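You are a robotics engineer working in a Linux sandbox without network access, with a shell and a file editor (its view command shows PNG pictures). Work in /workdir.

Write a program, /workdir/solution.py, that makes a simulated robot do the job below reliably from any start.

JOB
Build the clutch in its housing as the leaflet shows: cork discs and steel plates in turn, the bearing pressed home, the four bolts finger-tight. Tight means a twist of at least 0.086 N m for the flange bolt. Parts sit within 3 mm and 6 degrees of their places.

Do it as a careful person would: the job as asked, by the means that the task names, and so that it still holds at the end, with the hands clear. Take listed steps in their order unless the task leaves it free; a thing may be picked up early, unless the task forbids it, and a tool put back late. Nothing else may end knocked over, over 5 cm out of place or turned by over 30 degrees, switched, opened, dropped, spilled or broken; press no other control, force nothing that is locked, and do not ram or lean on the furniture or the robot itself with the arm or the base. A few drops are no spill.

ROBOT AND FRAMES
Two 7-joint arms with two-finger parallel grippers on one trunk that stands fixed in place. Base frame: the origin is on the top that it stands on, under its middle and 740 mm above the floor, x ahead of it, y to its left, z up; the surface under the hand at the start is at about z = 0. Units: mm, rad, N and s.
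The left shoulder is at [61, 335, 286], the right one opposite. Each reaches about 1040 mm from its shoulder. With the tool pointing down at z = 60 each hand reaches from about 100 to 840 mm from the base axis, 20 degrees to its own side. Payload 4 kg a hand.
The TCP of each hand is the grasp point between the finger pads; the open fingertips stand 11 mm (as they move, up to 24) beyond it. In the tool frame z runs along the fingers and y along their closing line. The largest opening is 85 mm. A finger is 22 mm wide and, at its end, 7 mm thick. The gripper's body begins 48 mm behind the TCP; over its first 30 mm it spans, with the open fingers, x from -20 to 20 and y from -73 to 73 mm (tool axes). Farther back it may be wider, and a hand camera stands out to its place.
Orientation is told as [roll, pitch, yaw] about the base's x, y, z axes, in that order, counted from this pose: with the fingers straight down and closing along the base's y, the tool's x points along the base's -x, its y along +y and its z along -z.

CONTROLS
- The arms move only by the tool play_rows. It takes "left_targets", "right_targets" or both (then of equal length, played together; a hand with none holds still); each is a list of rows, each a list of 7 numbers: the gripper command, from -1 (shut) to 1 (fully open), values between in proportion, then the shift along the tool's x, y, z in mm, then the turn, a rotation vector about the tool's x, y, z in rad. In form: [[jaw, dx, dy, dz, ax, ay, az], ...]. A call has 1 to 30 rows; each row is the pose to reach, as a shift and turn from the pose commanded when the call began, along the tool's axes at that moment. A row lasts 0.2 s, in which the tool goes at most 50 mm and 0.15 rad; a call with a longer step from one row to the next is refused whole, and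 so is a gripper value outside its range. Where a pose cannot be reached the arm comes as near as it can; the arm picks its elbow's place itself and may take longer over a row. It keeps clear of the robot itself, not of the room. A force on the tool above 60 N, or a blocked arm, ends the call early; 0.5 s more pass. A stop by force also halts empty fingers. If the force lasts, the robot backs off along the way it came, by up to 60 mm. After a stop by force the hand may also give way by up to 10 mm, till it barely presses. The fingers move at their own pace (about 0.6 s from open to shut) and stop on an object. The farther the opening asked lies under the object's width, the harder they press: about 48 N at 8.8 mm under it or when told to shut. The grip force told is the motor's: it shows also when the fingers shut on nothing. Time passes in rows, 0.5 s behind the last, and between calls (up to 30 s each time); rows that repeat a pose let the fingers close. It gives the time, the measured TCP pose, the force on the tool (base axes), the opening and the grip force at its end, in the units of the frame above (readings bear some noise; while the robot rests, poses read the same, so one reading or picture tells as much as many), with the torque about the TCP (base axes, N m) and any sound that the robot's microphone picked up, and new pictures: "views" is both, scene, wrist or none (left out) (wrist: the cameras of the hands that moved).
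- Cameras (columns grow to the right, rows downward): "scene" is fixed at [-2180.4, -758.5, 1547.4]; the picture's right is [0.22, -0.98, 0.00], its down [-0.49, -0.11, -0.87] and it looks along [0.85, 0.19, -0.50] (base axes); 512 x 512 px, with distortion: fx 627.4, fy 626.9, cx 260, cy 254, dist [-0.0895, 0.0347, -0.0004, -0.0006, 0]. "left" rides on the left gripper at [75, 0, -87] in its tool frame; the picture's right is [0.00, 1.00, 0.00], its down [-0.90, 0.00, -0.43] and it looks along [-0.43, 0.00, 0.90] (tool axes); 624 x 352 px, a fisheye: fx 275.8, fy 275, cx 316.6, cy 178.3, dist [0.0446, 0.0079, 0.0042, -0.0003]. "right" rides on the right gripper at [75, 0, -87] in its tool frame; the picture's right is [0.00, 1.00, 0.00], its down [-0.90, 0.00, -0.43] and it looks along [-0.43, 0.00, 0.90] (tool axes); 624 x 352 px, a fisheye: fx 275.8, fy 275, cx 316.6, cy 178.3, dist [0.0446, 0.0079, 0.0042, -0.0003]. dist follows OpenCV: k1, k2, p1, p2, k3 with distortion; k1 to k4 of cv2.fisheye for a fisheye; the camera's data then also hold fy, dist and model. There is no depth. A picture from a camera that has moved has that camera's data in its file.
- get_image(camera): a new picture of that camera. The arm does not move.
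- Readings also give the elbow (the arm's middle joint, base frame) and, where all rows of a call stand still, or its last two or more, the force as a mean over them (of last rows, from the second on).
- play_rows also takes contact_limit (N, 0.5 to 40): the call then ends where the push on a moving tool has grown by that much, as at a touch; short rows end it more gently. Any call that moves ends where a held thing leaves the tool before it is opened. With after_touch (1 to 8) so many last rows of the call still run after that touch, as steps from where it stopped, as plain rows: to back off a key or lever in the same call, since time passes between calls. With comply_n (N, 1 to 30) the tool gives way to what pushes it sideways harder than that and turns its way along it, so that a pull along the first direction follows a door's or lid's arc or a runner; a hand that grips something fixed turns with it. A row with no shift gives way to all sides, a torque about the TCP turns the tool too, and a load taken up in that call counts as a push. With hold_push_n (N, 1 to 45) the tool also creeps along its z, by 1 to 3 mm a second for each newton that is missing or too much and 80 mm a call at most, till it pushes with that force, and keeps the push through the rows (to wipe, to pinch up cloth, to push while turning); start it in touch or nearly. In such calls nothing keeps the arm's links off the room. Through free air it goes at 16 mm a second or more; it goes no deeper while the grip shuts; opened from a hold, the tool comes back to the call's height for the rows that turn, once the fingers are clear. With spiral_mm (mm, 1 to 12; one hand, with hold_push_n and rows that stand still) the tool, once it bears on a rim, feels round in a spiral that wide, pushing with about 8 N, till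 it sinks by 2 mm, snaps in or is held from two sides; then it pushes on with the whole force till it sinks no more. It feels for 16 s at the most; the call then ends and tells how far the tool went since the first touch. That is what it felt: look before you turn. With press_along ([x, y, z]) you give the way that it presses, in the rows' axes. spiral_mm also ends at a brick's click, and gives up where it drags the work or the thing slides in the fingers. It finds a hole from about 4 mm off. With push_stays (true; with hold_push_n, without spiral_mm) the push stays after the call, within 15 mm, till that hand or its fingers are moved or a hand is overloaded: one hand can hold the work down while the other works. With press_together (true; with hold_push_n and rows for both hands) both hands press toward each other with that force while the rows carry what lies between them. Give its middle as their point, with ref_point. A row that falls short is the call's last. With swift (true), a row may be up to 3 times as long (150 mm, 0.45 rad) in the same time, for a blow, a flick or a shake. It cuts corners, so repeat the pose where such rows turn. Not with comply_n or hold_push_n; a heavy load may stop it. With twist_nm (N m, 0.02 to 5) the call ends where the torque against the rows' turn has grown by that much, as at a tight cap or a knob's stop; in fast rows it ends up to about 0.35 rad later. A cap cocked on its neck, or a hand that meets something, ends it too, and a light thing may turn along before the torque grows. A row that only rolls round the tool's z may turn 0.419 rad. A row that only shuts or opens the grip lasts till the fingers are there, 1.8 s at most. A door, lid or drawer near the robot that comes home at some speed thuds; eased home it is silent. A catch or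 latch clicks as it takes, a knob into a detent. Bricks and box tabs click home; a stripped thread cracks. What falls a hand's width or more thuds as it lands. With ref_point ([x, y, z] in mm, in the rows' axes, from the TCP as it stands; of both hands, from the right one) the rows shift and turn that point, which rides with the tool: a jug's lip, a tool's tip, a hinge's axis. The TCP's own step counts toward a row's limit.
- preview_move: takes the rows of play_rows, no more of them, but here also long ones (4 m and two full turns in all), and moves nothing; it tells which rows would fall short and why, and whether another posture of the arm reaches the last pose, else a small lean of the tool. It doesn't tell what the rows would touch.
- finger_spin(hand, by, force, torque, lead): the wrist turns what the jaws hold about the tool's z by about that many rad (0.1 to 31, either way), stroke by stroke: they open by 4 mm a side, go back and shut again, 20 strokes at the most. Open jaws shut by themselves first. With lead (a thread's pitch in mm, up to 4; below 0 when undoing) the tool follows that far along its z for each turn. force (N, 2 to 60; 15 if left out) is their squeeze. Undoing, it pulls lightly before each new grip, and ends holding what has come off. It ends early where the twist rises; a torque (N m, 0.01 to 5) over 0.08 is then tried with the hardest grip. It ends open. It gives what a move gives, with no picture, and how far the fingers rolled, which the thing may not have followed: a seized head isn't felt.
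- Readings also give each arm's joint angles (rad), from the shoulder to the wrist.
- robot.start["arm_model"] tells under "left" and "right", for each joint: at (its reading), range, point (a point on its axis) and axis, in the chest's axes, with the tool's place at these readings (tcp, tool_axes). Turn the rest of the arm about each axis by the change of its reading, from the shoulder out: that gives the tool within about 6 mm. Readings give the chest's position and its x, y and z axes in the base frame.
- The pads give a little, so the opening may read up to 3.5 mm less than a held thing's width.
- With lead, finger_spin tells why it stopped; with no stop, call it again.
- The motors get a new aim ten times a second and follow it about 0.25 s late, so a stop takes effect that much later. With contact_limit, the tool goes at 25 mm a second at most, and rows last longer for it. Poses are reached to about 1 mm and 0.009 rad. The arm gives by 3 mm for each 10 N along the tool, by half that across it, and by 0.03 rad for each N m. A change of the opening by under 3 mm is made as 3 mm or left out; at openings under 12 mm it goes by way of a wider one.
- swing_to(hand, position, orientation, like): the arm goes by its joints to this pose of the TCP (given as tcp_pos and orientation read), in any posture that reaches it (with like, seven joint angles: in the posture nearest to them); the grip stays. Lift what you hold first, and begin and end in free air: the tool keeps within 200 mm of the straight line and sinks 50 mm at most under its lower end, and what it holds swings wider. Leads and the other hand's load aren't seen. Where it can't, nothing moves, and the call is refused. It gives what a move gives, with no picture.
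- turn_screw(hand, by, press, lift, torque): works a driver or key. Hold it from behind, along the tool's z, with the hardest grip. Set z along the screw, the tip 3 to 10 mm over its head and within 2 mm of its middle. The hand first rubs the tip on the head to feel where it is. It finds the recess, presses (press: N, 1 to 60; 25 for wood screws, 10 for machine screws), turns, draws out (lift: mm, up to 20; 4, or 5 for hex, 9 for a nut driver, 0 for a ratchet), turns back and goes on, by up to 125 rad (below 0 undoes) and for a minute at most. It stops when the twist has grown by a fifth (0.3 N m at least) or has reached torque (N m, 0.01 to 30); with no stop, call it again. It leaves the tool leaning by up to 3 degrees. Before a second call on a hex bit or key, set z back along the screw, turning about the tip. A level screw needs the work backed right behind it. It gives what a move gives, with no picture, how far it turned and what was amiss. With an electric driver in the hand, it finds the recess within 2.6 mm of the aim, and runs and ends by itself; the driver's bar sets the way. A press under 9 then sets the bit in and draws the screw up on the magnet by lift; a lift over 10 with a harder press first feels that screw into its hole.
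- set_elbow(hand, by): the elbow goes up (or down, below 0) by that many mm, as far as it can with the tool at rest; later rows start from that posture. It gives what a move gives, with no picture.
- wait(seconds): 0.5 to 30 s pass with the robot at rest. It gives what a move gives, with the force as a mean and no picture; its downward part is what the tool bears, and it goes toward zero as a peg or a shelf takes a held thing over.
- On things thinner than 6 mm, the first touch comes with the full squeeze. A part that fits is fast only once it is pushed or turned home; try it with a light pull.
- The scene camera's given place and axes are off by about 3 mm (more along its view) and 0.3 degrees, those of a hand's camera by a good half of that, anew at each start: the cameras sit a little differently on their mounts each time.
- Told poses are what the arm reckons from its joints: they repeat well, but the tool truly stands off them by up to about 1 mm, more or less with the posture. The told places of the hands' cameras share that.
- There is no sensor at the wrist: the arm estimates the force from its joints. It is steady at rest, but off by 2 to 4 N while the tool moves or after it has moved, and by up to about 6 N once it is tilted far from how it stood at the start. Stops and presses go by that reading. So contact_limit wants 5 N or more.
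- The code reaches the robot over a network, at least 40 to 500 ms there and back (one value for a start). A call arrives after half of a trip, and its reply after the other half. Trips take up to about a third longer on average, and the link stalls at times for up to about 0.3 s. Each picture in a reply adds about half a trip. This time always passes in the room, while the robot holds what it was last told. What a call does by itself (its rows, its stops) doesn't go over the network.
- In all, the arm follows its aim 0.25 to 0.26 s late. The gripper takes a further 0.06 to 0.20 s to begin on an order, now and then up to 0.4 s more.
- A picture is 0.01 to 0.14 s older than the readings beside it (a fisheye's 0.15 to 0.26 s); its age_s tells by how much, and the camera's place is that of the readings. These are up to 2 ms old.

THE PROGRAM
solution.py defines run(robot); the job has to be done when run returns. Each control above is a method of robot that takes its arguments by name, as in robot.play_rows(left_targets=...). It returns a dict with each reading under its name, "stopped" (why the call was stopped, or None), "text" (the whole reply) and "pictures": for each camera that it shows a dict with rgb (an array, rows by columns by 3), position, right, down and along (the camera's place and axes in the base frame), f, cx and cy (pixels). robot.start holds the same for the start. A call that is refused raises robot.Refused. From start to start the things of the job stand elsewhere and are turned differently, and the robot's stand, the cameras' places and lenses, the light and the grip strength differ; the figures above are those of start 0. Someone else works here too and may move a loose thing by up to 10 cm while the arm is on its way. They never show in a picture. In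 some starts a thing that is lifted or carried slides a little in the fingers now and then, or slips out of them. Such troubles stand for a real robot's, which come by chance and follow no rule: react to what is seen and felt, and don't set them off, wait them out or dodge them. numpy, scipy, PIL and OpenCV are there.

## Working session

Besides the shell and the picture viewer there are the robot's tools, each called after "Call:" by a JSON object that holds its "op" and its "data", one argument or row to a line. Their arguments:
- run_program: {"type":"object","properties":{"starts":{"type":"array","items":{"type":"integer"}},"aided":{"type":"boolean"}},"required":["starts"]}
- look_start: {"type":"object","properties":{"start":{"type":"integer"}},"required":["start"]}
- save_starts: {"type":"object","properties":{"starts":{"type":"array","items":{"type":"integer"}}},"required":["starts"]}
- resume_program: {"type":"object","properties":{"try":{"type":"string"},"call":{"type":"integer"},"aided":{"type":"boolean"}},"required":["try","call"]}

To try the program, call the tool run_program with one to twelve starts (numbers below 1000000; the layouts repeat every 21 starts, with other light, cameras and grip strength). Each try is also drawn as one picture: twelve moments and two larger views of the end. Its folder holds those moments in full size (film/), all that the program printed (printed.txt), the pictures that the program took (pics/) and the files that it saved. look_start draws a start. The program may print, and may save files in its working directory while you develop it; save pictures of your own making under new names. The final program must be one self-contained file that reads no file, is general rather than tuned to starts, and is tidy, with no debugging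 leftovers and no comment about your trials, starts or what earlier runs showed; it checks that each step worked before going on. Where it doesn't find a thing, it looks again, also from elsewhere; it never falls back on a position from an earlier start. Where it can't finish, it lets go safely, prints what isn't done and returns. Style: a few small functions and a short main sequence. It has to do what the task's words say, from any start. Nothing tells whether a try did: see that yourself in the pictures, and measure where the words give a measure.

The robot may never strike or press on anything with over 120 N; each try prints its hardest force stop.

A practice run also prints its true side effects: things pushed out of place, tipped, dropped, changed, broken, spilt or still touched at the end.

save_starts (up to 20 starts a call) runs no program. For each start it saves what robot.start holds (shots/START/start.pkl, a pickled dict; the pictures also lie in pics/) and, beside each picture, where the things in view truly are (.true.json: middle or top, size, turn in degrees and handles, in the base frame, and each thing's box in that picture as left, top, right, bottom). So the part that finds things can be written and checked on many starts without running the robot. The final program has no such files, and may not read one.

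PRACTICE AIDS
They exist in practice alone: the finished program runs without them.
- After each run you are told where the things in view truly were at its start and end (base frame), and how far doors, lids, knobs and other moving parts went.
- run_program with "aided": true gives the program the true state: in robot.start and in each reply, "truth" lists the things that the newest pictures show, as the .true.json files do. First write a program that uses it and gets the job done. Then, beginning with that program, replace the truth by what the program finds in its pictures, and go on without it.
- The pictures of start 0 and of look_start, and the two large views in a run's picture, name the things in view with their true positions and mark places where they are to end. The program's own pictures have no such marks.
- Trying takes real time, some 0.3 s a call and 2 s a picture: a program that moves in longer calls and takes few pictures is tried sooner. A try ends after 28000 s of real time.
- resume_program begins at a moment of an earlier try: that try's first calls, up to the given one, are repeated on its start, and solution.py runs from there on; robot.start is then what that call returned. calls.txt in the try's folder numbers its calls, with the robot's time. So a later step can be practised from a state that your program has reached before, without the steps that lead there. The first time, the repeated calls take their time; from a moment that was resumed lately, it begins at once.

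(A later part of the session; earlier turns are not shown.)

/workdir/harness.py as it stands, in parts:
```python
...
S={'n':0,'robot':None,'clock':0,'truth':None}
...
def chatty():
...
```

```bash
cd /workdir/tmp; cat ev.py | head -40; cp ev.pkl ev_old.pkl; time timeout 570 python3 ev.py 2>&1 | tail -30
```

```text
from v import *
from multiprocessing import Pool
only=sys.argv[1].split(',') if len(sys.argv)>1 and sys.argv[1] else None
def one(R):
    b,looks,tr=world(R);out=[]
    for name,p,ns in looks:
        k=KIND[name]
        if only and not any(o==name.split()[-1] or o==name for o in only): continue
        vs=[V(R,n) for n in ns];t0=time.process_time();t=b.recognise(k,np.array(p,float),vs,40);T=nearest_true(tr,k,p)
        if t is None: out.append((name,R,ns,None,T,p));continue
        out.append((name,R,ns,(t.pose,t.score,likeness(t,vs,b.things),time.process_time()-t0),T,p))
    return out
if __name__=='__main__':
    res=sum(Pool(2).map(one,RUNS),[]);pickle.dump(res,open('ev.pkl' if not only else 'ev1.pkl','wb'))
    for name,k in KIND.items():
        rs=[r for r in res if r[0]==name];E=[]
        if not rs: continue
        for _,R,ns,m,T,p in rs:
            if m is None: print('   MISS',name,R,ns,p,T and T['tilt']);continue
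            t=Thing(k,m[0],m[1])
            if T is None: print('   no truth',R,ns,desc(t));continue
            e=t.middle-T['centre'];tl=np.degrees(lean(t.pose));dt=min(abs(tl-T['tilt']),abs(180-tl-T['tilt'])) if k is SPRING else abs(tl-T['tilt'])
            E.append([*abs(e),dt,m[1],m[2],m[3]])
            if abs(e).max()>1.9 or dt>4: print('   OFF',R,ns,desc(t),T['centre'],T['tilt'])
        E=np.array(E);print(name,len(E),'of',len(rs),'mean',E.mean(0),'min',E.min(0)[4:6])
thrust washer 13 of 13 mean [0.48 0.39 0.54 0.   0.75 1.   0.53] min [0.7 1. ]
clutch centre 13 of 13 mean [0.35 0.41 0.07 0.02 0.82 0.65 4.49] min [0.75 0.58]
cork disc 13 of 13 mean [0.44 0.39 0.44 0.   0.77 0.82 1.5 ] min [0.54 0.76]
   MISS steel plate 017_start4 [33, 34] [396. -65.  13.] 0
   MISS steel plate 017_start5 [31, 32] [396. -65.  13.] 0
   OFF 017_start17 [27, 28] steel plate [ 274.6 -161.    12.8] lean 0.0 yaw 6.6 s0.55 [276.0, -159.0, 13.0] 0
steel plate 37 of 39 mean [0.57 0.49 0.1  0.   0.8  0.98 1.45] min [0.43 0.71]
spring plate 13 of 13 mean [0.49 0.54 0.26 0.12 0.86 0.79 2.77] min [0.69 0.77]
   OFF 017_start17 [33, 34] bearing [ 526.9 -110.2    4.5] lean 0.0 yaw -142.3 s0.73 [527.0, -108.0, 5.0] 0
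bearing 13 of 13 mean [0.67 0.53 0.5  0.   0.74 0.98 0.45] min [0.66 0.93]
lifter pin 13 of 13 mean [0.39 0.54 0.51 0.08 0.84 0.82 1.69] min [0.65 0.72]
   MISS spring 017_start0 [39, 40] [ 81. -45.  12.] 0
spring 51 of 52 mean [0.5  0.49 0.05 0.   0.7  0.83 0.65] min [0.46 0.78]
   no truth 017_start1 [19, 20] flange bolt [ 602.4 -339.9   10.2] lean 106.4 yaw -95.1 s0.75
   no truth 017_start3 [15, 16] flange bolt [ 199.6 -530.5   10.2] lean 106.4 yaw -168.9 s0.74
   no truth 017_start3 [21, 22] flange bolt [ 543.4 -429.    10.2] lean 106.4 yaw 13.8 s0.61
   no truth 017_start3 [23, 24] flange bolt [ 107.6 -403.5   10.2] lean 106.4 yaw 44.3 s0.71
   OFF 017_start7 [15, 16] flange bolt [ 350.2 -842.8   10.3] lean 112.0 yaw 2.1 s0.60 [351.0, -843.0, 10.0] 107
   no truth 017_start9 [17, 18] flange bolt [ 388.5 -792.6   10.2] lean 106.4 yaw 137.8 s0.66
   no truth 017_start9 [21, 22] flange bolt [ 556.2 -693.4   10.3] lean 112.0 yaw -101.5 s0.66
   no truth 017_start9 [33, 34] flange bolt [  81.6 -410.9   10.2] lean 106.4 yaw -168.9 s0.65
   OFF 017_start11 [19, 20] flange bolt [ 492.3 -474.5   10.3] lean 112.0 yaw 78.5 s0.74 [492.0, -474.0, 10.0] 107
   no truth 017_start16 [19, 20] flange bolt [  44.  -595.8   10.2] lean 106.4 yaw -147.4 s0.72
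   OFF 017_start17 [23, 24] flange bolt [   1.9 -217.9   10.2] lean 106.4 yaw 126.3 s0.80 [4.0, -217.0, 10.0] 107
flange bolt 44 of 52 mean [0.48 0.41 0.22 0.77 0.71 0.81 2.09] min [0.59 0.74]
real	3m2.771s
user	5m49.404s
sys	0m3.670s
```

```bash
cd /workdir/tmp; python3 -c "
import pickle
for f in ('ev_old.pkl','ev.pkl'):
    print([(r[0],r[1]) for r in pickle.load(open(f,'rb')) if r[3] is None])"
cd ..; cat > solution.py <<'E'
import sys,os;sys.path.insert(0,'/workdir')
from harness import *
chatty();S['cap']=4800
@guarded
def run(robot): M.run(robot)
E
for d in runs/025_start*; do echo $d $(cat $d/printed.txt | tail -1 | cut -c1-80); done
```

```text
[('spring', '017_start0'), ('steel plate', '017_start4'), ('steel plate', '017_start5'), ('steel plate', '017_start9')]
[('spring', '017_start0'), ('steel plate', '017_start4'), ('steel plate', '017_start5')]
runs/025_start210 Not done: spring, spring, spring, flange bolt, flange bolt, flange bolt, flange
runs/025_start211 Not done: flange bolt, flange bolt.
runs/025_start212 Not done: spring, spring, spring, spring, flange bolt, flange bolt, flange bolt,
runs/025_start213 Not done: spring, spring, flange bolt, flange bolt, flange bolt, flange bolt.
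runs/025_start214 The clutch is built.
runs/025_start215 The clutch is built.
runs/025_start216 The clutch is built.
runs/025_start217 The clutch is built.
runs/025_start218 The clutch is built.
runs/025_start219 Not done: cork disc, spring plate, bearing, lifter pin, spring, spring, spring,
runs/025_start220 The clutch is built.
runs/025_start221 Not done: spring, flange bolt, flange bolt, flange bolt, flange bolt.
```

Call:
{"op": "run_program", "data": {
  "starts": [306,307,308,309,310,311,312,313,314,315,317,324],
  "aided": true
}}

```text
start 306: the program ran to its end; ended at 3194 s after 1270 calls; force stops 0; side effects: none; picture: runs/030_start306/film.png
truly, at the start (base frame, mm): thrust washer middle [418.0, 325.0, 18.0], turned -90.0 degrees; clutch centre middle [452.0, -103.0, 27.0], turned -82.0 degrees; cork disc middle [246.0, 65.0, 14.0], turned -78.0 degrees; plain steel plate middle [252.0, -257.0, 13.0], turned -84.0 degrees; cork disc middle [246.0, 215.0, 14.0], turned -60.0 degrees; plain steel plate middle [250.0, -407.0, 13.0], turned -70.0 degrees; cork disc middle [396.0, 65.0, 14.0], turned -42.0 degrees; plain steel plate middle [402.0, -258.0, 13.0], turned -56.0 degrees; cork disc middle [396.0, 215.0, 14.0], turned -24.0 degrees; spring plate middle [278.0, -300.0, 23.0], turned 161.0 degrees; lifter pin middle [532.0, -346.0, 9.0], turned -21.0 degrees; green spring middle [474.0, 373.0, 12.0], turned -178.0 degrees; green spring middle [311.0, 431.0, 12.0], turned 76.0 degrees; green spring middle [509.0, 252.0, 12.0], turned -82.0 degrees; green spring middle [322.0, 485.0, 12.0], turned 124.0 degrees; release bearing middle [532.0, -449.0, 5.0], turned -129.0 degrees
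truly, at the end (base frame, mm): cork disc middle [276.0, -100.0, 59.0], turned -90.0 degrees; cork disc middle [276.0, -100.0, 54.0], turned 45.0 degrees; cork disc middle [276.0, -100.0, 44.0], turned -46.0 degrees; spring plate middle [276.0, -100.0, 69.0], turned -180.0 degrees; lifter pin middle [276.0, -100.0, 81.0], turned -20.0 degrees; green spring middle [293.0, -117.0, 80.0], turned 45.0 degrees; green spring middle [258.0, -117.0, 80.0], turned -30.0 degrees; green spring middle [259.0, -83.0, 80.0], turned -173.0 degrees; green spring middle [293.0, -82.0, 80.0], turned 56.0 degrees; release bearing middle [276.0, -100.0, 76.0], turned -122.0 degrees; flange bolt middle [259.0, -117.0, 90.0], turned -127.0 degrees; flange bolt middle [293.0, -117.0, 90.0], turned 173.0 degrees; flange bolt middle [293.0, -83.0, 90.0], turned -81.0 degrees; flange bolt middle [259.0, -83.0, 90.0], turned -2.0 degrees; plate rest middle [326.0, -330.0, 6.0], turned -91.0 degrees; disc rest middle [321.0, 138.0, 6.0], turned -90.0 degrees
The clutch is built.

start 307: the program ran to its end; ended at 1972 s after 1116 calls; force stops 0; side effects: none; picture: runs/030_start307/film.png
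truly, at the start (base frame, mm): thrust washer middle [418.0, 425.0, 18.0], turned -90.0 degrees; clutch centre middle [484.0, 0.0, 27.0], turned -81.0 degrees; cork disc middle [246.0, 165.0, 14.0], turned -78.0 degrees; plain steel plate middle [271.0, -163.0, 13.0], turned -84.0 degrees; cork disc middle [246.0, 315.0, 14.0], turned -60.0 degrees; plain steel plate middle [269.0, -313.0, 13.0], turned -70.0 degrees; cork disc middle [396.0, 165.0, 14.0], turned -42.0 degrees; plain steel plate middle [421.0, -165.0, 13.0], turned -56.0 degrees; cork disc middle [396.0, 315.0, 14.0], turned -24.0 degrees; spring plate middle [292.0, -225.0, 23.0], turned -55.0 degrees; lifter pin middle [570.0, -250.0, 9.0], turned 70.0 degrees; green spring middle [262.0, 480.0, 12.0], turned 19.0 degrees; green spring middle [226.0, 541.0, 12.0], turned 88.0 degrees; green spring middle [180.0, 469.0, 12.0], turned -68.0 degrees; green spring middle [515.0, 269.0, 12.0], turned -133.0 degrees; release bearing middle [540.0, -441.0, 5.0], turned -6.0 degrees
truly, at the end (base frame, mm): clutch centre middle [276.0, 0.0, 65.0], turned -89.0 degrees; cork disc middle [276.0, 0.0, 59.0], turned -90.0 degrees; cork disc middle [276.0, 0.0, 54.0], turned 45.0 degrees; cork disc middle [276.0, 0.0, 49.0], turned -45.0 degrees; cork disc middle [276.0, 0.0, 44.0], turned 0.0 degrees; spring plate middle [276.0, 0.0, 69.0], turned 1.0 degrees; green spring middle [293.0, -18.0, 80.0], turned -160.0 degrees; green spring middle [259.0, -18.0, 80.0], turned -133.0 degrees; flange bolt middle [327.0, -461.0, 10.0], turned -103.0 degrees; flange bolt middle [262.0, -493.0, 10.0], turned -4.0 degrees; flange bolt middle [258.0, 17.0, 90.0], turned -161.0 degrees; flange bolt middle [526.0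, -302.0, 10.0], turned 73.0 degrees; bolt board middle [313.0, -425.0, 10.0], turned -2.0 degrees; plate rest middle [346.0, -243.0, 6.0], turned -91.0 degrees
Not done: flange bolt, flange bolt, flange bolt.

start 308: the program ran to its end; ended at 2943 s after 1262 calls; force stops 0; side effects: none; picture: runs/030_start308/film.png
truly, at the start (base frame, mm): thrust washer middle [418.0, 125.0, 18.0], turned -90.0 degrees; clutch centre middle [467.0, -311.0, 27.0], turned -86.0 degrees; cork disc middle [246.0, -135.0, 14.0], turned -78.0 degrees; plain steel plate middle [246.0, -465.0, 13.0], turned -83.0 degrees; cork disc middle [246.0, 15.0, 14.0], turned -60.0 degrees; plain steel plate middle [246.0, -615.0, 13.0], turned -69.0 degrees; cork disc middle [396.0, -135.0, 14.0], turned -42.0 degrees; plain steel plate middle [396.0, -465.0, 13.0], turned -55.0 degrees; cork disc middle [396.0, 15.0, 14.0], turned -24.0 degrees; spring plate middle [169.0, -501.0, 17.0], turned 128.0 degrees; lifter pin middle [479.0, -413.0, 9.0], turned 155.0 degrees; green spring middle [53.0, -67.0, 12.0], turned 0.0 degrees; green spring middle [530.0, 30.0, 12.0], turned -45.0 degrees; green spring middle [269.0, 208.0, 12.0], turned 137.0 degrees; green spring middle [31.0, 98.0, 12.0], turned 15.0 degrees; release bearing middle [269.0, -827.0, 5.0], turned -44.0 degrees
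truly, at the end (base frame, mm): cork disc middle [276.0, -300.0, 54.0], turned 180.0 degrees; cork disc middle [276.0, -300.0, 59.0], turned -90.0 degrees; cork disc middle [276.0, -300.0, 44.0], turned -135.0 degrees; spring plate middle [276.0, -300.0, 69.0], turned -1.0 degrees; lifter pin middle [276.0, -300.0, 81.0], turned -137.0 degrees; green spring middle [259.0, -317.0, 80.0], turned 86.0 degrees; green spring middle [259.0, -283.0, 80.0], turned -47.0 degrees; green spring middle [293.0, -317.0, 80.0], turned 56.0 degrees; green spring middle [293.0, -283.0, 80.0], turned -54.0 degrees; release bearing middle [276.0, -300.0, 76.0], turned -39.0 degrees; flange bolt middle [293.0, -283.0, 90.0], turned 0.0 degrees; flange bolt middle [258.0, -317.0, 90.0], turned -167.0 degrees; flange bolt middle [259.0, -283.0, 90.0], turned 119.0 degrees; flange bolt middle [293.0, -317.0, 90.0], turned -171.0 degrees; disc rest middle [321.0, -62.0, 6.0], turned -90.0 degrees; plate rest middle [321.0, -538.0, 6.0], turned -90.0 degrees
The clutch is built.

start 309: the program ran to its end; ended at 2928 s after 1328 calls; force stops 0; side effects: none; picture: runs/030_start309/film.png
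truly, at the start (base frame, mm): thrust washer middle [418.0, 225.0, 18.0], turned -90.0 degrees; clutch centre middle [424.0, -199.0, 27.0], turned -81.0 degrees; cork disc middle [246.0, -35.0, 14.0], turned -78.0 degrees; plain steel plate middle [246.0, -365.0, 13.0], turned -83.0 degrees; cork disc middle [246.0, 115.0, 14.0], turned -60.0 degrees; plain steel plate middle [246.0, -515.0, 13.0], turned -69.0 degrees; cork disc middle [396.0, -35.0, 14.0], turned -42.0 degrees; plain steel plate middle [396.0, -365.0, 13.0], turned -55.0 degrees; cork disc middle [396.0, 115.0, 14.0], turned -24.0 degrees; spring plate middle [251.0, -722.0, 9.0], turned -83.0 degrees; lifter pin middle [459.0, -530.0, 9.0], turned -142.0 degrees; green spring middle [517.0, 183.0, 12.0], turned -140.0 degrees; green spring middle [43.0, 74.0, 12.0], turned -170.0 degrees; green spring middle [285.0, 354.0, 12.0], turned -122.0 degrees; green spring middle [107.0, 140.0, 12.0], turned 5.0 degrees; release bearing middle [345.0, -686.0, 5.0], turned 30.0 degrees
truly, at the end (base frame, mm): spring plate middle [276.0, -200.0, 69.0], turned 89.0 degrees; green spring middle [258.0, -216.0, 80.0], turned -130.0 degrees; flange bolt middle [67.0, -419.0, 10.0], turned -121.0 degrees; plate rest middle [322.0, -436.0, 6.0], turned -90.0 degrees; bolt board middle [306.0, -625.0, 10.0], turned 0.0 degrees
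Not done: flange bolt.

start 310: the program ran to its end; ended at 982 s after 560 calls; force stops 0; side effects: none; picture: runs/030_start310/film.png
truly, at the start (base frame, mm): thrust washer middle [418.0, 325.0, 18.0], turned -90.0 degrees; clutch centre middle [428.0, -109.0, 27.0], turned -72.0 degrees; cork disc middle [246.0, 65.0, 14.0], turned -78.0 degrees; plain steel plate middle [266.0, -265.0, 13.0], turned -84.0 degrees; cork disc middle [246.0, 215.0, 14.0], turned -60.0 degrees; plain steel plate middle [264.0, -415.0, 13.0], turned -70.0 degrees; cork disc middle [396.0, 65.0, 14.0], turned -42.0 degrees; plain steel plate middle [416.0, -268.0, 13.0], turned -56.0 degrees; cork disc middle [396.0, 215.0, 14.0], turned -24.0 degrees; spring plate middle [283.0, -322.0, 23.0], turned -167.0 degrees; lifter pin middle [443.0, -325.0, 21.0], turned 152.0 degrees; green spring middle [627.0, 204.0, 12.0], turned -153.0 degrees; green spring middle [283.0, 381.0, 12.0], turned 88.0 degrees; green spring middle [515.0, 314.0, 12.0], turned -146.0 degrees; green spring middle [275.0, 334.0, 20.0], turned 162.0 degrees; release bearing middle [466.0, -587.0, 5.0], turned -11.0 degrees
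truly, at the end (base frame, mm): clutch centre middle [276.0, -100.0, 65.0], turned -89.0 degrees; cork disc middle [246.0, 63.0, 14.0], turned -78.0 degrees; plain steel plate middle [267.0, -261.0, 13.0], turned -84.0 degrees; cork disc middle [277.0, -100.0, 54.0], turned -135.0 degrees; plain steel plate middle [276.0, -100.0, 51.0], turned 23.0 degrees; cork disc middle [276.0, -99.0, 49.0], turned -45.0 degrees; cork disc middle [276.0, -100.0, 44.0], turned 45.0 degrees; spring plate middle [567.0, 106.0, 9.0], turned -120.0 degrees; lifter pin middle [120.0, -34.0, 9.0], turned 38.0 degrees; green spring middle [627.0, 204.0, 12.0], turned -153.0 degrees; green spring middle [283.0, 381.0, 12.0], turned 88.0 degrees; green spring middle [515.0, 314.0, 12.0], turned -146.0 degrees; release bearing middle [466.0, -587.0, 5.0], turned -11.0 degrees; flange bolt middle [313.0, -620.0, 10.0], turned 115.0 degrees; flange bolt middle [252.0, -618.0, 10.0], turned -59.0 degrees; flange bolt middle [71.0, -425.0, 10.0], turned -140.0 degrees
CRASH      ~^^^^^^^^
  File "/workdir/main.py", line 1083, in recognise
    thing = measure(kind, face, views, others)
  File "/workdir/main.py", line 633, in measure
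    thing = max(rested + [thing for thing in free if thing.body[:, 2].min() > -1], key=worth)
ValueError: max() iterable argument is empty

start 311: the program ran to its end; ended at 94 s after 58 calls; force stops 0; side effects: none; picture: runs/030_start311/film.png
truly, at the start (base frame, mm): thrust washer middle [418.0, 425.0, 18.0], turned -90.0 degrees; clutch centre middle [438.0, 8.0, 27.0], turned -88.0 degrees; cork disc middle [246.0, 165.0, 14.0], turned -78.0 degrees; plain steel plate middle [276.0, -159.0, 13.0], turned -83.0 degrees; cork disc middle [246.0, 315.0, 14.0], turned -60.0 degrees; plain steel plate middle [276.0, -309.0, 13.0], turned -69.0 degrees; cork disc middle [396.0, 165.0, 14.0], turned -42.0 degrees; plain steel plate middle [426.0, -159.0, 13.0], turned -55.0 degrees; cork disc middle [396.0, 315.0, 14.0], turned -24.0 degrees; spring plate middle [242.0, -129.0, 22.0], turned 29.0 degrees; lifter pin middle [527.0, -207.0, 9.0], turned -147.0 degrees; green spring middle [65.0, 439.0, 12.0], turned 84.0 degrees; green spring middle [170.0, 525.0, 12.0], turned -136.0 degrees; green spring middle [339.0, 527.0, 12.0], turned -137.0 degrees; green spring middle [548.0, 282.0, 12.0], turned -123.0 degrees; release bearing middle [527.0, -108.0, 5.0], turned 178.0 degrees
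truly, at the end (base frame, mm): thrust washer middle [418.0, 425.0, 18.0], turned -90.0 degrees; clutch centre middle [438.0, 8.0, 27.0], turned -88.0 degrees; cork disc middle [246.0, 165.0, 14.0], turned -78.0 degrees; plain steel plate middle [276.0, -159.0, 13.0], turned -83.0 degrees; cork disc middle [246.0, 315.0, 14.0], turned -60.0 degrees; plain steel plate middle [276.0, -309.0, 13.0], turned -69.0 degrees; cork disc middle [396.0, 165.0, 14.0], turned -42.0 degrees; plain steel plate middle [426.0, -159.0, 13.0], turned -55.0 degrees; cork disc middle [396.0, 315.0, 14.0], turned -24.0 degrees; spring plate middle [242.0, -129.0, 22.0], turned 29.0 degrees; lifter pin middle [527.0, -207.0, 9.0], turned -147.0 degrees; green spring middle [65.0, 439.0, 12.0], turned 84.0 degrees; green spring middle [170.0, 525.0, 12.0], turned -136.0 degrees; green spring middle [339.0, 527.0, 12.0], turned -137.0 degrees; green spring middle [548.0, 282.0, 12.0], turned -123.0 degrees; release bearing middle [527.0, -108.0, 5.0], turned 178.0 degrees
CRASH      ~^^^^^^^^
  File "/workdir/main.py", line 1083, in recognise
    thing = measure(kind, face, views, others)
  File "/workdir/main.py", line 633, in measure
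    thing = max(rested + [thing for thing in free if thing.body[:, 2].min() > -1], key=worth)
ValueError: max() iterable argument is empty

start 312: the program ran to its end; ended at 4322 s after 1681 calls; force stops 0; side effects: none; picture: runs/030_start312/film.png
truly, at the start (base frame, mm): thrust washer middle [424.0, 278.0, 18.0], turned -93.0 degrees; clutch centre middle [391.0, -152.0, 27.0], turned 174.0 degrees; cork disc middle [196.0, 15.0, 14.0], turned -78.0 degrees; plain steel plate middle [196.0, -315.0, 13.0], turned -83.0 degrees; cork disc middle [196.0, 165.0, 14.0], turned -60.0 degrees; plain steel plate middle [196.0, -465.0, 13.0], turned -69.0 degrees; cork disc middle [346.0, 15.0, 14.0], turned -42.0 degrees; plain steel plate middle [345.0, -315.0, 13.0], turned -55.0 degrees; cork disc middle [346.0, 165.0, 14.0], turned -24.0 degrees; spring plate middle [419.0, -336.0, 18.0], turned -134.0 degrees; lifter pin middle [496.0, -546.0, 9.0], turned -89.0 degrees; green spring middle [383.0, 382.0, 12.0], turned -162.0 degrees; green spring middle [227.0, 413.0, 12.0], turned -95.0 degrees; green spring middle [7.0, 124.0, 12.0], turned -90.0 degrees; green spring middle [199.0, 354.0, 12.0], turned 117.0 degrees; release bearing middle [93.0, -409.0, 5.0], turned -4.0 degrees
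truly, at the end (base frame, mm): cork disc middle [226.0, -150.0, 54.0], turned -90.0 degrees; cork disc middle [226.0, -150.0, 59.0], turned -91.0 degrees; cork disc middle [226.0, -150.0, 49.0], turned -45.0 degrees; spring plate middle [226.0, -150.0, 69.0], turned -92.0 degrees; lifter pin middle [226.0, -150.0, 81.0], turned -11.0 degrees; green spring middle [209.0, -132.0, 80.0], turned 127.0 degrees; green spring middle [209.0, -167.0, 80.0], turned 107.0 degrees; green spring middle [243.0, -134.0, 80.0], turned -119.0 degrees; green spring middle [243.0, -167.0, 80.0], turned 156.0 degrees; release bearing middle [226.0, -150.0, 76.0], turned 107.0 degrees; flange bolt middle [209.0, -132.0, 90.0], turned -96.0 degrees; flange bolt middle [244.0, -133.0, 90.0], turned -121.0 degrees; flange bolt middle [208.0, -167.0, 90.0], turned 19.0 degrees; flange bolt middle [243.0, -168.0, 90.0], turned -114.0 degrees; disc rest middle [271.0, 88.0, 6.0], turned -90.0 degrees; plate rest middle [273.0, -390.0, 6.0], turned -90.0 degrees
The clutch is built.

start 313: the program ran to its end; ended at 3343 s after 1401 calls; force stops 0; side effects: none; picture: runs/030_start313/film.png
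truly, at the start (base frame, mm): thrust washer middle [418.0, 225.0, 18.0], turned -90.0 degrees; clutch centre middle [411.0, -199.0, 27.0], turned 89.0 degrees; cork disc middle [246.0, -35.0, 14.0], turned -78.0 degrees; plain steel plate middle [244.0, -361.0, 13.0], turned -88.0 degrees; cork disc middle [246.0, 115.0, 14.0], turned -60.0 degrees; plain steel plate middle [230.0, -510.0, 13.0], turned -74.0 degrees; cork disc middle [396.0, -35.0, 14.0], turned -42.0 degrees; plain steel plate middle [394.0, -375.0, 13.0], turned -60.0 degrees; cork disc middle [396.0, 115.0, 14.0], turned -24.0 degrees; spring plate middle [297.0, -408.0, 23.0], turned 99.0 degrees; lifter pin middle [103.0, -497.0, 9.0], turned -39.0 degrees; green spring middle [569.0, 207.0, 12.0], turned 151.0 degrees; green spring middle [165.0, 266.0, 12.0], turned -166.0 degrees; green spring middle [205.0, 329.0, 12.0], turned 144.0 degrees; green spring middle [325.0, 294.0, 12.0], turned -8.0 degrees; release bearing middle [236.0, -697.0, 5.0], turned -126.0 degrees
truly, at the end (base frame, mm): clutch centre middle [276.0, -200.0, 65.0], turned 88.0 degrees; cork disc middle [276.0, -200.0, 59.0], turned -90.0 degrees; cork disc middle [276.0, -200.0, 54.0], turned -136.0 degrees; cork disc middle [276.0, -200.0, 44.0], turned 45.0 degrees; cork disc middle [276.0, -200.0, 49.0], turned 0.0 degrees; spring plate middle [276.0, -200.0, 69.0], turned -1.0 degrees; lifter pin middle [533.0, -147.0, 7.0], turned -136.0 degrees; green spring middle [292.0, -218.0, 80.0], turned 60.0 degrees; green spring middle [243.0, -200.0, 77.0], turned -85.0 degrees; green spring middle [259.0, -217.0, 80.0], turned 90.0 degrees; green spring middle [259.0, -183.0, 80.0], turned -28.0 degrees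; release bearing middle [276.0, -200.0, 76.0], turned -59.0 degrees; flange bolt middle [294.0, -183.0, 90.0], turned 112.0 degrees; flange bolt middle [293.0, -218.0, 90.0], turned -123.0 degrees; flange bolt middle [259.0, -182.0, 90.0], turned 69.0 degrees; flange bolt middle [258.0, -217.0, 90.0], turned -69.0 degrees
The clutch is built.

start 314: the program ran to its end; ended at 3348 s after 1394 calls; force stops 0; side effects: none; picture: runs/030_start314/film.png
truly, at the start (base frame, mm): thrust washer middle [465.0, 251.0, 18.0], turned -87.0 degrees; clutch centre middle [467.0, -196.0, 27.0], turned 97.0 degrees; cork disc middle [246.0, -35.0, 14.0], turned -78.0 degrees; plain steel plate middle [246.0, -365.0, 13.0], turned -83.0 degrees; cork disc middle [246.0, 115.0, 14.0], turned -60.0 degrees; plain steel plate middle [246.0, -515.0, 13.0], turned -69.0 degrees; cork disc middle [396.0, -35.0, 14.0], turned -42.0 degrees; plain steel plate middle [396.0, -365.0, 13.0], turned -55.0 degrees; cork disc middle [396.0, 115.0, 14.0], turned -24.0 degrees; spring plate middle [378.0, -386.0, 23.0], turned 67.0 degrees; lifter pin middle [169.0, -713.0, 9.0], turned 176.0 degrees; green spring middle [120.0, 256.0, 12.0], turned -134.0 degrees; green spring middle [368.0, 338.0, 12.0], turned -157.0 degrees; green spring middle [24.0, 114.0, 12.0], turned 57.0 degrees; green spring middle [521.0, 43.0, 12.0], turned -85.0 degrees; release bearing middle [497.0, -588.0, 5.0], turned 153.0 degrees
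truly, at the end (base frame, mm): clutch centre middle [276.0, -200.0, 65.0], turned 90.0 degrees; cork disc middle [276.0, -200.0, 59.0], turned -90.0 degrees; cork disc middle [276.0, -200.0, 49.0], turned -45.0 degrees; cork disc middle [276.0, -200.0, 54.0], turned -90.0 degrees; spring plate middle [276.0, -200.0, 69.0], turned 0.0 degrees; lifter pin middle [276.0, -200.0, 81.0], turned -20.0 degrees; green spring middle [260.0, -217.0, 80.0], turned -64.0 degrees; green spring middle [259.0, -183.0, 80.0], turned 102.0 degrees; green spring middle [293.0, -183.0, 80.0], turned 13.0 degrees; green spring middle [293.0, -217.0, 80.0], turned -97.0 degrees; release bearing middle [276.0, -200.0, 76.0], turned 156.0 degrees; flange bolt middle [259.0, -183.0, 90.0], turned -59.0 degrees; flange bolt middle [259.0, -217.0, 90.0], turned 154.0 degrees; flange bolt middle [293.0, -217.0, 90.0], turned -176.0 degrees; flange bolt middle [293.0, -183.0, 90.0], turned -144.0 degrees; disc rest middle [321.0, 38.0, 6.0], turned -90.0 degrees
The clutch is built.

start 315: the program ran to its end; ended at 3182 s after 1408 calls; force stops 0; side effects: none; picture: runs/030_start315/film.png
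truly, at the start (base frame, mm): thrust washer middle [368.0, 175.0, 18.0], turned -90.0 degrees; clutch centre middle [370.0, -248.0, 27.0], turned -97.0 degrees; cork disc middle [196.0, -85.0, 14.0], turned -78.0 degrees; plain steel plate middle [205.0, -411.0, 13.0], turned -82.0 degrees; cork disc middle [196.0, 65.0, 14.0], turned -60.0 degrees; plain steel plate middle [207.0, -561.0, 13.0], turned -68.0 degrees; cork disc middle [346.0, -85.0, 14.0], turned -42.0 degrees; plain steel plate middle [355.0, -409.0, 13.0], turned -54.0 degrees; cork disc middle [346.0, 65.0, 14.0], turned -24.0 degrees; spring plate middle [93.0, -513.0, 9.0], turned -134.0 degrees; lifter pin middle [198.0, -561.0, 7.0], turned 105.0 degrees; green spring middle [287.0, 243.0, 12.0], turned 49.0 degrees; green spring middle [245.0, 239.0, 12.0], turned 136.0 degrees; green spring middle [81.0, -45.0, 12.0], turned -151.0 degrees; green spring middle [-10.0, 204.0, 12.0], turned -14.0 degrees; release bearing middle [433.0, -705.0, 5.0], turned -156.0 degrees
truly, at the end (base frame, mm): clutch centre middle [226.0, -250.0, 65.0], turned -91.0 degrees; cork disc middle [226.0, -250.0, 54.0], turned -90.0 degrees; cork disc middle [226.0, -250.0, 59.0], turned -45.0 degrees; cork disc middle [226.0, -250.0, 44.0], turned -45.0 degrees; spring plate middle [226.0, -250.0, 69.0], turned 89.0 degrees; lifter pin middle [226.0, -250.0, 81.0], turned -101.0 degrees; green spring middle [209.0, -232.0, 80.0], turned 39.0 degrees; green spring middle [209.0, -267.0, 80.0], turned -62.0 degrees; green spring middle [243.0, -233.0, 80.0], turned -109.0 degrees; green spring middle [243.0, -268.0, 80.0], turned -39.0 degrees; release bearing middle [226.0, -250.0, 76.0], turned -142.0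 degrees; flange bolt middle [208.0, -267.0, 90.0], turned -136.0 degrees; flange bolt middle [209.0, -232.0, 90.0], turned 23.0 degrees; flange bolt middle [243.0, -268.0, 90.0], turned -117.0 degrees; flange bolt middle [244.0, -233.0, 90.0], turned 129.0 degrees; plate rest middle [283.0, -480.0, 6.0], turned -90.0 degrees
The clutch is built.

start 317: the program ran to its end; ended at 207 s after 106 calls; force stops 0; side effects: none; picture: runs/030_start317/film.png
truly, at the start (base frame, mm): thrust washer middle [411.0, 132.0, 18.0], turned -93.0 degrees; clutch centre middle [413.0, -302.0, 27.0], turned -90.0 degrees; cork disc middle [246.0, -135.0, 14.0], turned -78.0 degrees; plain steel plate middle [248.0, -460.0, 13.0], turned -80.0 degrees; cork disc middle [246.0, 15.0, 14.0], turned -60.0 degrees; plain steel plate middle [254.0, -610.0, 13.0], turned -66.0 degrees; cork disc middle [396.0, -135.0, 14.0], turned -42.0 degrees; plain steel plate middle [397.0, -454.0, 13.0], turned -52.0 degrees; cork disc middle [396.0, 15.0, 14.0], turned -24.0 degrees; spring plate middle [167.0, -494.0, 17.0], turned -87.0 degrees; lifter pin middle [309.0, -637.0, 10.0], turned 27.0 degrees; green spring middle [411.0, 225.0, 12.0], turned -125.0 degrees; green spring middle [339.0, 204.0, 12.0], turned -108.0 degrees; green spring middle [581.0, -49.0, 12.0], turned -64.0 degrees; green spring middle [50.0, 201.0, 12.0], turned -53.0 degrees; release bearing middle [474.0, -625.0, 5.0], turned 64.0 degrees
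truly, at the end (base frame, mm): thrust washer middle [411.0, 132.0, 18.0], turned -93.0 degrees; clutch centre middle [413.0, -302.0, 27.0], turned -90.0 degrees; cork disc middle [246.0, -135.0, 14.0], turned -78.0 degrees; plain steel plate middle [248.0, -460.0, 13.0], turned -80.0 degrees; cork disc middle [246.0, 15.0, 14.0], turned -60.0 degrees; plain steel plate middle [254.0, -610.0, 13.0], turned -66.0 degrees; cork disc middle [396.0, -135.0, 14.0], turned -42.0 degrees; plain steel plate middle [397.0, -454.0, 13.0], turned -52.0 degrees; cork disc middle [396.0, 15.0, 14.0], turned -24.0 degrees; spring plate middle [94.0, -496.0, 9.0], turned -91.0 degrees; green spring middle [411.0, 225.0, 12.0], turned -125.0 degrees; green spring middle [339.0, 204.0, 12.0], turned -108.0 degrees; green spring middle [581.0, -49.0, 12.0], turned -64.0 degrees; green spring middle [50.0, 201.0, 12.0], turned -53.0 degrees; flange bolt middle [127.0, -753.0, 10.0], turned -59.0 degrees; flange bolt middle [56.0, -755.0, 10.0], turned -153.0 degrees
CRASH      ~^^^^^^^^
  File "/workdir/main.py", line 1083, in recognise
    thing = measure(kind, face, views, others)
  File "/workdir/main.py", line 633, in measure
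    thing = max(rested + [thing for thing in free if thing.body[:, 2].min() > -1], key=worth)
ValueError: max() iterable argument is empty

start 324: the program ran to its end; ended at 909 s after 510 calls; force stops 0; side effects: none; picture: runs/030_start324/film.png
truly, at the start (base frame, mm): thrust washer middle [400.0, 149.0, 18.0], turned -87.0 degrees; clutch centre middle [427.0, -314.0, 27.0], turned -72.0 degrees; cork disc middle [246.0, -135.0, 14.0], turned -78.0 degrees; plain steel plate middle [253.0, -466.0, 13.0], turned -86.0 degrees; cork disc middle [246.0, 15.0, 14.0], turned -60.0 degrees; plain steel plate middle [245.0, -615.0, 13.0], turned -72.0 degrees; cork disc middle [396.0, -135.0, 14.0], turned -42.0 degrees; plain steel plate middle [403.0, -474.0, 13.0], turned -58.0 degrees; cork disc middle [396.0, 15.0, 14.0], turned -24.0 degrees; spring plate middle [277.0, -482.0, 23.0], turned 133.0 degrees; lifter pin middle [312.0, -753.0, 9.0], turned 81.0 degrees; green spring middle [532.0, 96.0, 12.0], turned -144.0 degrees; green spring middle [173.0, 229.0, 12.0], turned -126.0 degrees; green spring middle [535.0, 16.0, 12.0], turned -75.0 degrees; green spring middle [62.0, 93.0, 12.0], turned 10.0 degrees; release bearing middle [490.0, -588.0, 5.0], turned -70.0 degrees
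truly, at the end (base frame, mm): clutch centre middle [276.0, -300.0, 65.0], turned -90.0 degrees; cork disc middle [246.0, -135.0, 14.0], turned -78.0 degrees; plain steel plate middle [253.0, -466.0, 13.0], turned -86.0 degrees; cork disc middle [276.0, -301.0, 54.0], turned -45.0 degrees; plain steel plate middle [276.0, -300.0, 51.0], turned 45.0 degrees; spring plate middle [352.0, 284.0, 9.0], turned 180.0 degrees; lifter pin middle [312.0, -753.0, 9.0], turned 81.0 degrees; green spring middle [532.0, 96.0, 12.0], turned -144.0 degrees; green spring middle [173.0, 229.0, 12.0], turned -126.0 degrees; green spring middle [535.0, 16.0, 12.0], turned -75.0 degrees; green spring middle [62.0, 93.0, 12.0], turned 10.0 degrees; release bearing middle [490.0, -588.0, 5.0], turned -70.0 degrees; flange bolt middle [140.0, -846.0, 10.0], turned 131.0 degrees; flange bolt middle [82.0, -411.0, 10.0], turned 6.0 degrees; flange bolt middle [556.0, -693.0, 10.0], turned 133.0 degrees; flange bolt middle [388.0, -792.0, 10.0], turned -44.0 degrees
CRASH      ~^^^^^^^^
  File "/workdir/main.py", line 1083, in recognise
    thing = measure(kind, face, views, others)
  File "/workdir/main.py", line 633, in measure
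    thing = max(rested + [thing for thing in free if thing.body[:, 2].min() > -1], key=worth)
ValueError: max() iterable argument is empty
```

```bash
cd /workdir; cat lg; for s in 310 311 317 324; do echo == $s; grep -v '^ *File\|^    \|Traceback' runs/030_start$s/log.txt | tail -7 | cut -c1-230; done
```

```text
#!/usr/bin/env python3
"""lg RUN t0 t1 [regex] [max lines]: bounded log viewer"""
import sys,re,glob
a=sys.argv;t0,t1=float(a[2]),float(a[3]);rx=a[4] if len(a)>4 else '';mx=int(a[5]) if len(a)>5 else 25
for d in sorted(glob.glob('/workdir/runs/'+a[1])):
    n=0
    for l in open(d+'/log.txt'):
        m=re.match(r'\[(\d+)\]',l)
        if (not m or t0<=int(m[1])<=t1) and re.search(rx,l):
            if n==0 and '*' in a[1]: print('##',d.split('/')[-1])
            l=re.sub(r' +',' ',l).replace('[ ','[').replace('; the commanded pose is now the measured one','').replace('the force on the tool changed by as much as was asked; the commanded pose now lies on the row\'s line, as far along as the tool got','TOUCH')
            for x in('thrust ','clutch centre','flange ',' disc','lifter '): l=l.replace(x,'centre' if 'centre' in x else '')
            print(l.rstrip()[:190]);n+=1
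            if n>=mx: print('...');break
== 310
[952]   let go at cork disc [ 275.7 -100.2   73.9] lean 0.5 yaw 0.9 s0.00 F [-1.7  0.2 -0.6]
[964]   clutch v 103 [-0.   0.2 -0.4] [ 0.  -0.  -0.4]
[964]   seat v 103 cork disc [275.6 -99.7  53.1] lean 0.2 yaw 90.3 s0.66 TRUE [277.0, -100.0, 54.0] yaw -135.0 tilt 0 0.8s
[964]  HOME
[964] === build steel plate 54.5 built 7 cpu 137
ValueError: max() iterable argument is empty

== 311
[0] survey 1
[80] housing housing [276.3   0.2  34.6] lean 0.0 yaw 0.7 s0.66
[80] === lies free clutch centre
ValueError: max() iterable argument is empty

== 317
[106]  recognise clutch centre [ 410. -300.    9.] [16, 17, 18] clutch centre [ 412.9 -301.5   26.2] lean 0.0 yaw 0.5 s0.91 TRUE [413.0, -302.0, 27.0] yaw -90.0 tilt 0 5.0s
[106] === lies free spring plate
[132]  recognise spring plate [ 166. -494.   12.] [19, 20, 21] None  8.2s
[158]  recognise spring plate [ 254. -608.   20.] [22, 23, 24] None  12.1s
[186]  recognise spring plate [ 396. -454.   12.] [25, 26, 27] None  3.8s
ValueError: max() iterable argument is empty

== 324
[882]   let go at cork disc [ 273.3 -299.5   74.1] lean 0.1 yaw 89.8 s0.00 F [-1.8  1.  -0.2]
[894]   clutch v 95 [-1.2  1.4 -0. ] [-0.   0.1 -0.1]
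[894]   seat v 95 cork disc [ 274.9 -301.2   53.7] lean 0.2 yaw 89.5 s0.75 TRUE [276.0, -301.0, 54.0] yaw -45.0 tilt 0 0.8s
[894]  HOME
[894] === build steel plate 54.5 built 7 cpu 123
ValueError: max() iterable argument is empty
```

```bash
cd /workdir; for s in 306 307 308 309 312 313 314 315; do echo == $s; grep -E 'TROUBLE|NOT HOME|RUB|FREE|GAVE|left the tool|survey' runs/030_start$s/log.txt | cut -c1-170 | head -24; done
```

```text
== 306
[0] survey 1
[519]   RUB
[1045] survey 116
[1671] TROUBLE in pick_up the right arm found no way: it found no way there; nothing moved 
== 307
[0] survey 1
[852] survey 110
[1285] TROUBLE in pick_up the spring is no longer there 
[1806] TROUBLE in build_in no hand gets over the part 
[1829] TROUBLE in build_in no hand gets over the part 
[1853] TROUBLE in build_in no hand gets over the part 
[1873] TROUBLE in build_in no hand gets over the part 
[1897] TROUBLE in build_in no hand gets over the part 
[1917] TROUBLE in build_in no hand gets over the part 
[1938] TROUBLE in build_in no hand gets over the part 
[1962] TROUBLE in build_in no hand gets over the part 
[1972] GAVE UP g
== 308
[0] survey 1
[952] survey 110
== 309
[0] survey 1
[441]   RUB
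[877] survey 111
[1433] TROUBLE in put_in the flange bolt slipped out 
[1433]   FREE right False flange bolt [ 377.7 -332.4  309.8] lean 90.0 yaw 178.9 s0.00
[2539] survey 207
[2638] TROUBLE in build_in no hand gets over the part 
[2678] TROUBLE in build_in no hand gets over the part 
[2729] TROUBLE in build_in no hand gets over the part 
[2765] TROUBLE in build_in no hand gets over the part 
[2804] TROUBLE in build_in no hand gets over the part 
[2853] TROUBLE in build_in no hand gets over the part 
[2886] TROUBLE in build_in no hand gets over the part 
[2921] TROUBLE in build_in no hand gets over the part 
[2928] GAVE UP g
== 312
[0] survey 1
[573]   RUB
[606]   RUB
[642]    ! right stopped in row 3 (right hand): the held thing left the tool; the commanded pose is now the measured one [] p [ 226.9 -148.6   93.7] F [-0.9  0.4  0.2] w 
[657]   RUB
[1193] survey 119
[1363] TROUBLE in pick_up the right arm found no way: it found no way there; nothing moved 
[2617] TROUBLE in put_in the right arm has no clear way 
[2678] TROUBLE in put_in the right arm has no clear way 
[2737] TROUBLE in put_in the right arm has no clear way 
[2796] TROUBLE in put_in the right arm has no clear way 
[2854] TROUBLE in put_in the right arm has no clear way 
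[2910] TROUBLE in put_in the right arm has no clear way 
[2969] TROUBLE in put_in the right arm has no clear way 
== 313
[0] survey 1
[628]   RUB
[1087] survey 122
[1374] TROUBLE in pick_up the lifter pin is no longer there 
[1518] TROUBLE in pick_up the right arm fell short 
[1544] TROUBLE in pick_up the right arm fell short 
== 314
[0] survey 1
[510]   RUB
[957] survey 119
== 315
[0] survey 1
[876] survey 108
[1207] survey 151
[1474]  NOT HOME
```

```bash
cd /workdir; ./lg 030_start313 1090 2000 '' 90
```

```text
[1145] === build bearing 71.5 built 10 cpu 176
[1162] recognise bearing [238. -698. 13.] [134, 135, 136] bearing [236. -698.5 4.5] lean 0.0 yaw -0.0 s0.75 TRUE [236.0, -697.0, 5.0] yaw -126.0 tilt 0 1.3s
[1162] plan right w22 o34 tip4.0 tilt0>tilt0 end[276.3 -199.6 73.6] c1.4 0.8s
[1178] picked v 137 w 22.0
[1184] load v 138 w 22.0 [0. 0. 0.] [0. 0. 0.] bearing [276.4 -200.3 96.5] lean 0.1 yaw -89.7 s0.00 TRUE [276.0, -201.0, 97.0] yaw -58.0 tilt 1
[1184] clutch v 138 [-0.2 -0.1 0.7] [-0.1 -0. -0.2]
[1189] load v 139 w 22.0 [0. 0. 0.] [0. 0. 0.] bearing [276.3 -198.9 89.6] lean 0.3 yaw -90.1 s0.00 TRUE [276.0, -200.0, 90.0] yaw -58.0 tilt 0
[1189] clutch v 139 [0. 0.1 0.6] [-0.1 -0. -0.5]
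[1196] let go at bearing [276.9 -199.1 78.5] lean 0.4 yaw -90.5 s0.00 F [0.8 -0.7 0.8]
[1208] clutch v 141 [0.7 -0. 0.9] [0. 0. -0.1]
[1208] seat v 141 bearing [277.1 -199.5 76.8] lean 0.1 yaw 0.2 s0.81 TRUE [276.0, -200.0, 78.0] yaw -59.0 tilt 0 0.1s
[1208] HOME
[1208] === press_home
[1228] clutch v 142 [0.2 -0.5 0.7] [0.1 0. -0.4]
[1240] ! left None ['heard: snap'] p [277.1 -201. 104.7] F [-2.5 10.4 30.1] w 0.0
[1241] press_home done
[1241] === build pin 72.5 built 11 cpu 188
[1252] recognise pin [114. 328. 23.] [] None 0.0s
[1321] recognise pin [-46. -308. 15.] [143, 144, 145] None 6.1s
[1356] recognise pin [104. -498. 15.] [146, 147, 148] pin [103.7 -497.4 8.5] lean 0.0 yaw 35.9 s0.76 TRUE [103.0, -497.0, 9.0] yaw -39.0 tilt 0 3.4s
[1356] plan right w13.6 o25.6 tip6.7 tilt15u>tilt15u end[276.3 -199.6 76.6] c3.1 1.7s
[1374] TROUBLE in pick_up the pin is no longer there
[1374] PRINT Trying again: the pin is no longer there
[1377] === build pin 72.5 built 11 cpu 210
[1396] recognise pin [104. -497. 8.] [150, 151, 152] pin [30.5 -466.3 6.8] lean 90.0 yaw -25.7 s0.81 TRUE [31.0, -466.0, 7.0] yaw -114.0 tilt 90 3.2s
[1412] recognise pin [30. -466. 7.] [153, 154, 155] pin [30.2 -466.6 6.8] lean 90.0 yaw 155.0 s0.84 TRUE [31.0, -466.0, 7.0] yaw -114.0 tilt 90 3.2s
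[1412] plan right w13.6 o25.6 tip2.9 tilt60>tilt30u end[276.3 -199.6 76.6] c3.8 0.7s
[1440] picked v 156 w 14.0
[1459] load v 157 w 14.0 [0. 0. 0.] [0. 0. 0.] pin [276. -199.6 104. ] lean 0.2 yaw -134.7 s0.00 TRUE [276.0, -200.0, 105.0] yaw -150.0 tilt 1
[1459] clutch v 157 [0. -0.3 0.5] [0. 0. -0.1]
[1464] load v 158 w 14.0 [0. 0. 0.] [0. 0. 0.] pin [276.3 -200.2 96. ] lean 0.2 yaw -134.8 s0.00 TRUE [277.0, -200.0, 97.0] yaw -150.0 tilt 1
[1464] clutch v 158 [-0.1 -0.3 0.8] [0. -0. -0.2]
[1471] let go at pin [276. -199.7 85.1] lean 0.2 yaw -135.3 s0.00 F [2.6 0.1 0.4]
[1488] clutch v 160 [0.3 0.4 1.1] [0. -0. 0.1]
[1488] seat v 160 pin [276.5 -199.2 81.7] lean 0.1 yaw 0.4 s0.50 TRUE [276.0, -199.0, 81.0] yaw -147.0 tilt 0 0.1s
[1488] HOME
[1488] === build spring 67.5 built 12 cpu 221
[1507] recognise spring [166. 266. 16.] [161, 162, 163] spring [165.1 267.1 12. ] lean 0.0 yaw -83.2 s0.65 TRUE [165.0, 266.0, 12.0] yaw -166.0 tilt 0 1.6s
[1507] plan right w16.8 o28.8 tip11.5 tilt0>tilt0 end[293.2 -182.5 68.6] c0.9 1.6s
[1515] ! right None ['right hand out of reach, approached as far as the arm can: row 3 (row 3: the arm would meet the other arm; short by 12.0 mm and 0.035 rad)'] p [176.3 267.2 100.9] F [0.
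[1516] ! right None ['right hand out of reach, approached as far as the arm can: row 1 (row 1: the arm would meet the other arm; short by 11.0 mm and 0.035 rad)'] p [176.8 267.2 100.6] F [0.
[1517] ! right None ['right hand out of reach, approached as far as the arm can: row 1 (row 1: the arm would meet the other arm; short by 12.0 mm and 0.035 rad)'] p [176.8 267.2 100.8] F [0.
[1518] ! right None ['right hand out of reach, approached as far as the arm can: row 1 (row 1: the arm would meet the other arm; short by 12.0 mm and 0.035 rad)'] p [176.8 267.2 100.7] F [0.
[1518] TROUBLE in pick_up the right arm fell short
[1518] PRINT Trying again: the right arm fell short
[1518] ! right None ['right hand out of reach, approached as far as the arm can: row 1 (row 1: the arm would meet the other arm; short by 9.0 mm and 0.0 rad)'] p [176.5 267.2 105.5] F [1.1 1
[1518] === build spring 67.5 built 12 cpu 228
[1532] recognise spring [165. 267. 12.] [164, 165, 166] spring [165. 266.9 12. ] lean 0.0 yaw -0.0 s0.72 TRUE [165.0, 266.0, 12.0] yaw -166.0 tilt 0 1.7s
[1532] plan right w16.8 o28.8 tip11.5 tilt0>tilt0 end[293.2 -182.5 66.6] c0.9 1.4s
[1541] ! right None ['right hand out of reach, approached as far as the arm can: row 10 (row 10: the arm would meet the other arm; short by 13.0 mm and 0.122 rad)'] p [160.8 255.1 101.5] F [
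[1542] ! right None ['right hand out of reach, approached as far as the arm can: row 1 (row 1: the arm would meet the other arm; short by 13.0 mm and 0.122 rad)'] p [160.9 254.9 101.7] F [-1
[1543] ! right None ['right hand out of reach, approached as far as the arm can: row 1 (row 1: the arm would meet the other arm; short by 13.0 mm and 0.122 rad)'] p [160.9 254.9 101.7] F [-1
[1544] ! right None ['right hand out of reach, approached as far as the arm can: row 1 (row 1: the arm would meet the other arm; short by 13.0 mm and 0.122 rad)'] p [160.9 254.9 101.7] F [-1
[1544] TROUBLE in pick_up the right arm fell short
[1544] PRINT Trying again: the right arm fell short
[1545] ! right None ['right hand out of reach, approached as far as the arm can: row 1 (row 1: the arm would meet the other arm; short by 11.0 mm and 0.0 rad)'] p [161. 254.9 103.8] F [-0.6 
[1545] === build spring 67.5 built 12 cpu 231
[1559] recognise spring [165. 267. 12.] [167, 168, 169] spring [165.4 267.1 12. ] lean 0.0 yaw -0.0 s0.68 TRUE [165.0, 266.0, 12.0] yaw -166.0 tilt 0 1.6s
[1559] plan right w16.8 o28.8 tip11.5 tilt0>tilt0 end[293.2 -182.5 68.6] c1.1 1.9s
[1583] picked v 170 w 16.4
[1592] load v 171 w 16.4 [0. 0. 0.] [0. 0. 0.] spring [292.3 -182.6 119.2] lean 0.2 yaw -112.2 s0.00 TRUE [293.0, -182.0, 119.0] yaw -121.0 tilt 0
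[1592] clutch v 171 [-0.1 0.5 0.9] [-0.1 0. -0.1]
[1598] load v 172 w 16.4 [0. 0. 0.] [0. 0. 0.] spring [293.3 -182.2 111.6] lean 0.2 yaw -112.3 s0.00 TRUE [293.0, -182.0, 111.0] yaw -121.0 tilt 0
[1598] clutch v 172 [0. 0.6 0.8] [-0.1 0. -0.3]
[1605] let go at spring [293.2 -182.2 81.3] lean 0.3 yaw -112.9 s0.00 F [1. -3. 3.2]
[1617] clutch v 174 [0.3 0.5 1. ] [-0. -0. 0.3]
[1617] seat v 174 spring [293.3 -182. 80.1] lean 0.0 yaw 0.6 s0.00 TRUE [293.0, -182.0, 81.0] yaw -120.0 tilt 0 0.1s
[1617] HOME
[1617] === build spring 67.5 built 13 cpu 239
[1635] recognise spring [206. 328. 16.] [175, 176, 177] spring [204.7 329.6 12. ] lean 0.0 yaw -132.3 s0.66 TRUE [205.0, 329.0, 12.0] yaw 144.0 tilt 0 1.5s
[1635] plan right w16.8 o28.8 tip11.5 tilt0>tilt0 end[259.4 -216.6 66.6] c1.2 1.0s
[1655] picked v 178 w 16.4
[1663] load v 179 w 16.4 [0. 0. 0.] [0. 0. 0.] spring [258.5 -217.1 118.7] lean 0.4 yaw -134.7 s0.00 TRUE [257.0, -219.0, 118.0] yaw 97.0 tilt 0
[1663] clutch v 179 [0.2 0.4 1.2] [-0.1 0.1 0.6]
[1669] load v 180 w 16.4 [0. 0. 0.] [0. 0. 0.] spring [259.5 -215.3 113. ] lean 0.3 yaw -134.2 s0.00 TRUE [258.0, -217.0, 112.0] yaw 97.0 tilt 0
[1669] clutch v 180 [0.1 0.5 1.2] [-0.1 0. 0.6]
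[1678] let go at spring [259.3 -216.2 80.3] lean 0.2 yaw -133.7 s0.00 F [-0.4 1. -0.3]
[1695] clutch v 182 [0.6 -0.2 1.3] [0. -0.1 -1.1]
[1695] seat v 182 spring [259.5 -216.5 80.3] lean 0.1 yaw -0.8 s0.00 TRUE [258.0, -217.0, 81.0] yaw 92.0 tilt 0 0.1s
[1695] HOME
[1695] === build spring 67.5 built 14 cpu 247
[1710] recognise spring [326. 292. 16.] [183, 184, 185] spring [325. 295.1 12. ] lean 0.0 yaw -99.0 s0.78 TRUE [325.0, 294.0, 12.0] yaw -8.0 tilt 0 1.7s
[1710] plan right w16.8 o28.8 tip11.5 tilt0>tilt0 end[259.2 -182.7 66.6] c1.2 1.3s
[1729] picked v 186 w 16.4
[1737] load v 187 w 16.4 [0. 0. 0.] [0. 0. 0.] spring [258.6 -182.8 119.2] lean 0.4 yaw -67.2 s0.00 TRUE [258.0, -183.0, 119.0] yaw -21.0 tilt 1
[1737] clutch v 187 [-0.2 -0. 0.7] [-0. -0. 0.6]
[1743] load v 188 w 16.4 [0. 0. 0.] [0. 0. 0.] spring [258.9 -183.3 111.2] lean 0.1 yaw -66.8 s0.00 TRUE [258.0, -183.0, 111.0] yaw -21.0 tilt 0
[1743] clutch v 188 [-0. 0.1 0.7] [-0. -0. 1.]
[1750] ! right stopped in row 8 (right hand): TOUCH [] p [258.9 -179. 116.8] F [1.6 0.9 0.4] w 16.4
[1750] let go at spring [260.5 -182.5 92.3] lean 0.3 yaw -66.3 s0.00 F [1.6 0.9 0.4]
...
```

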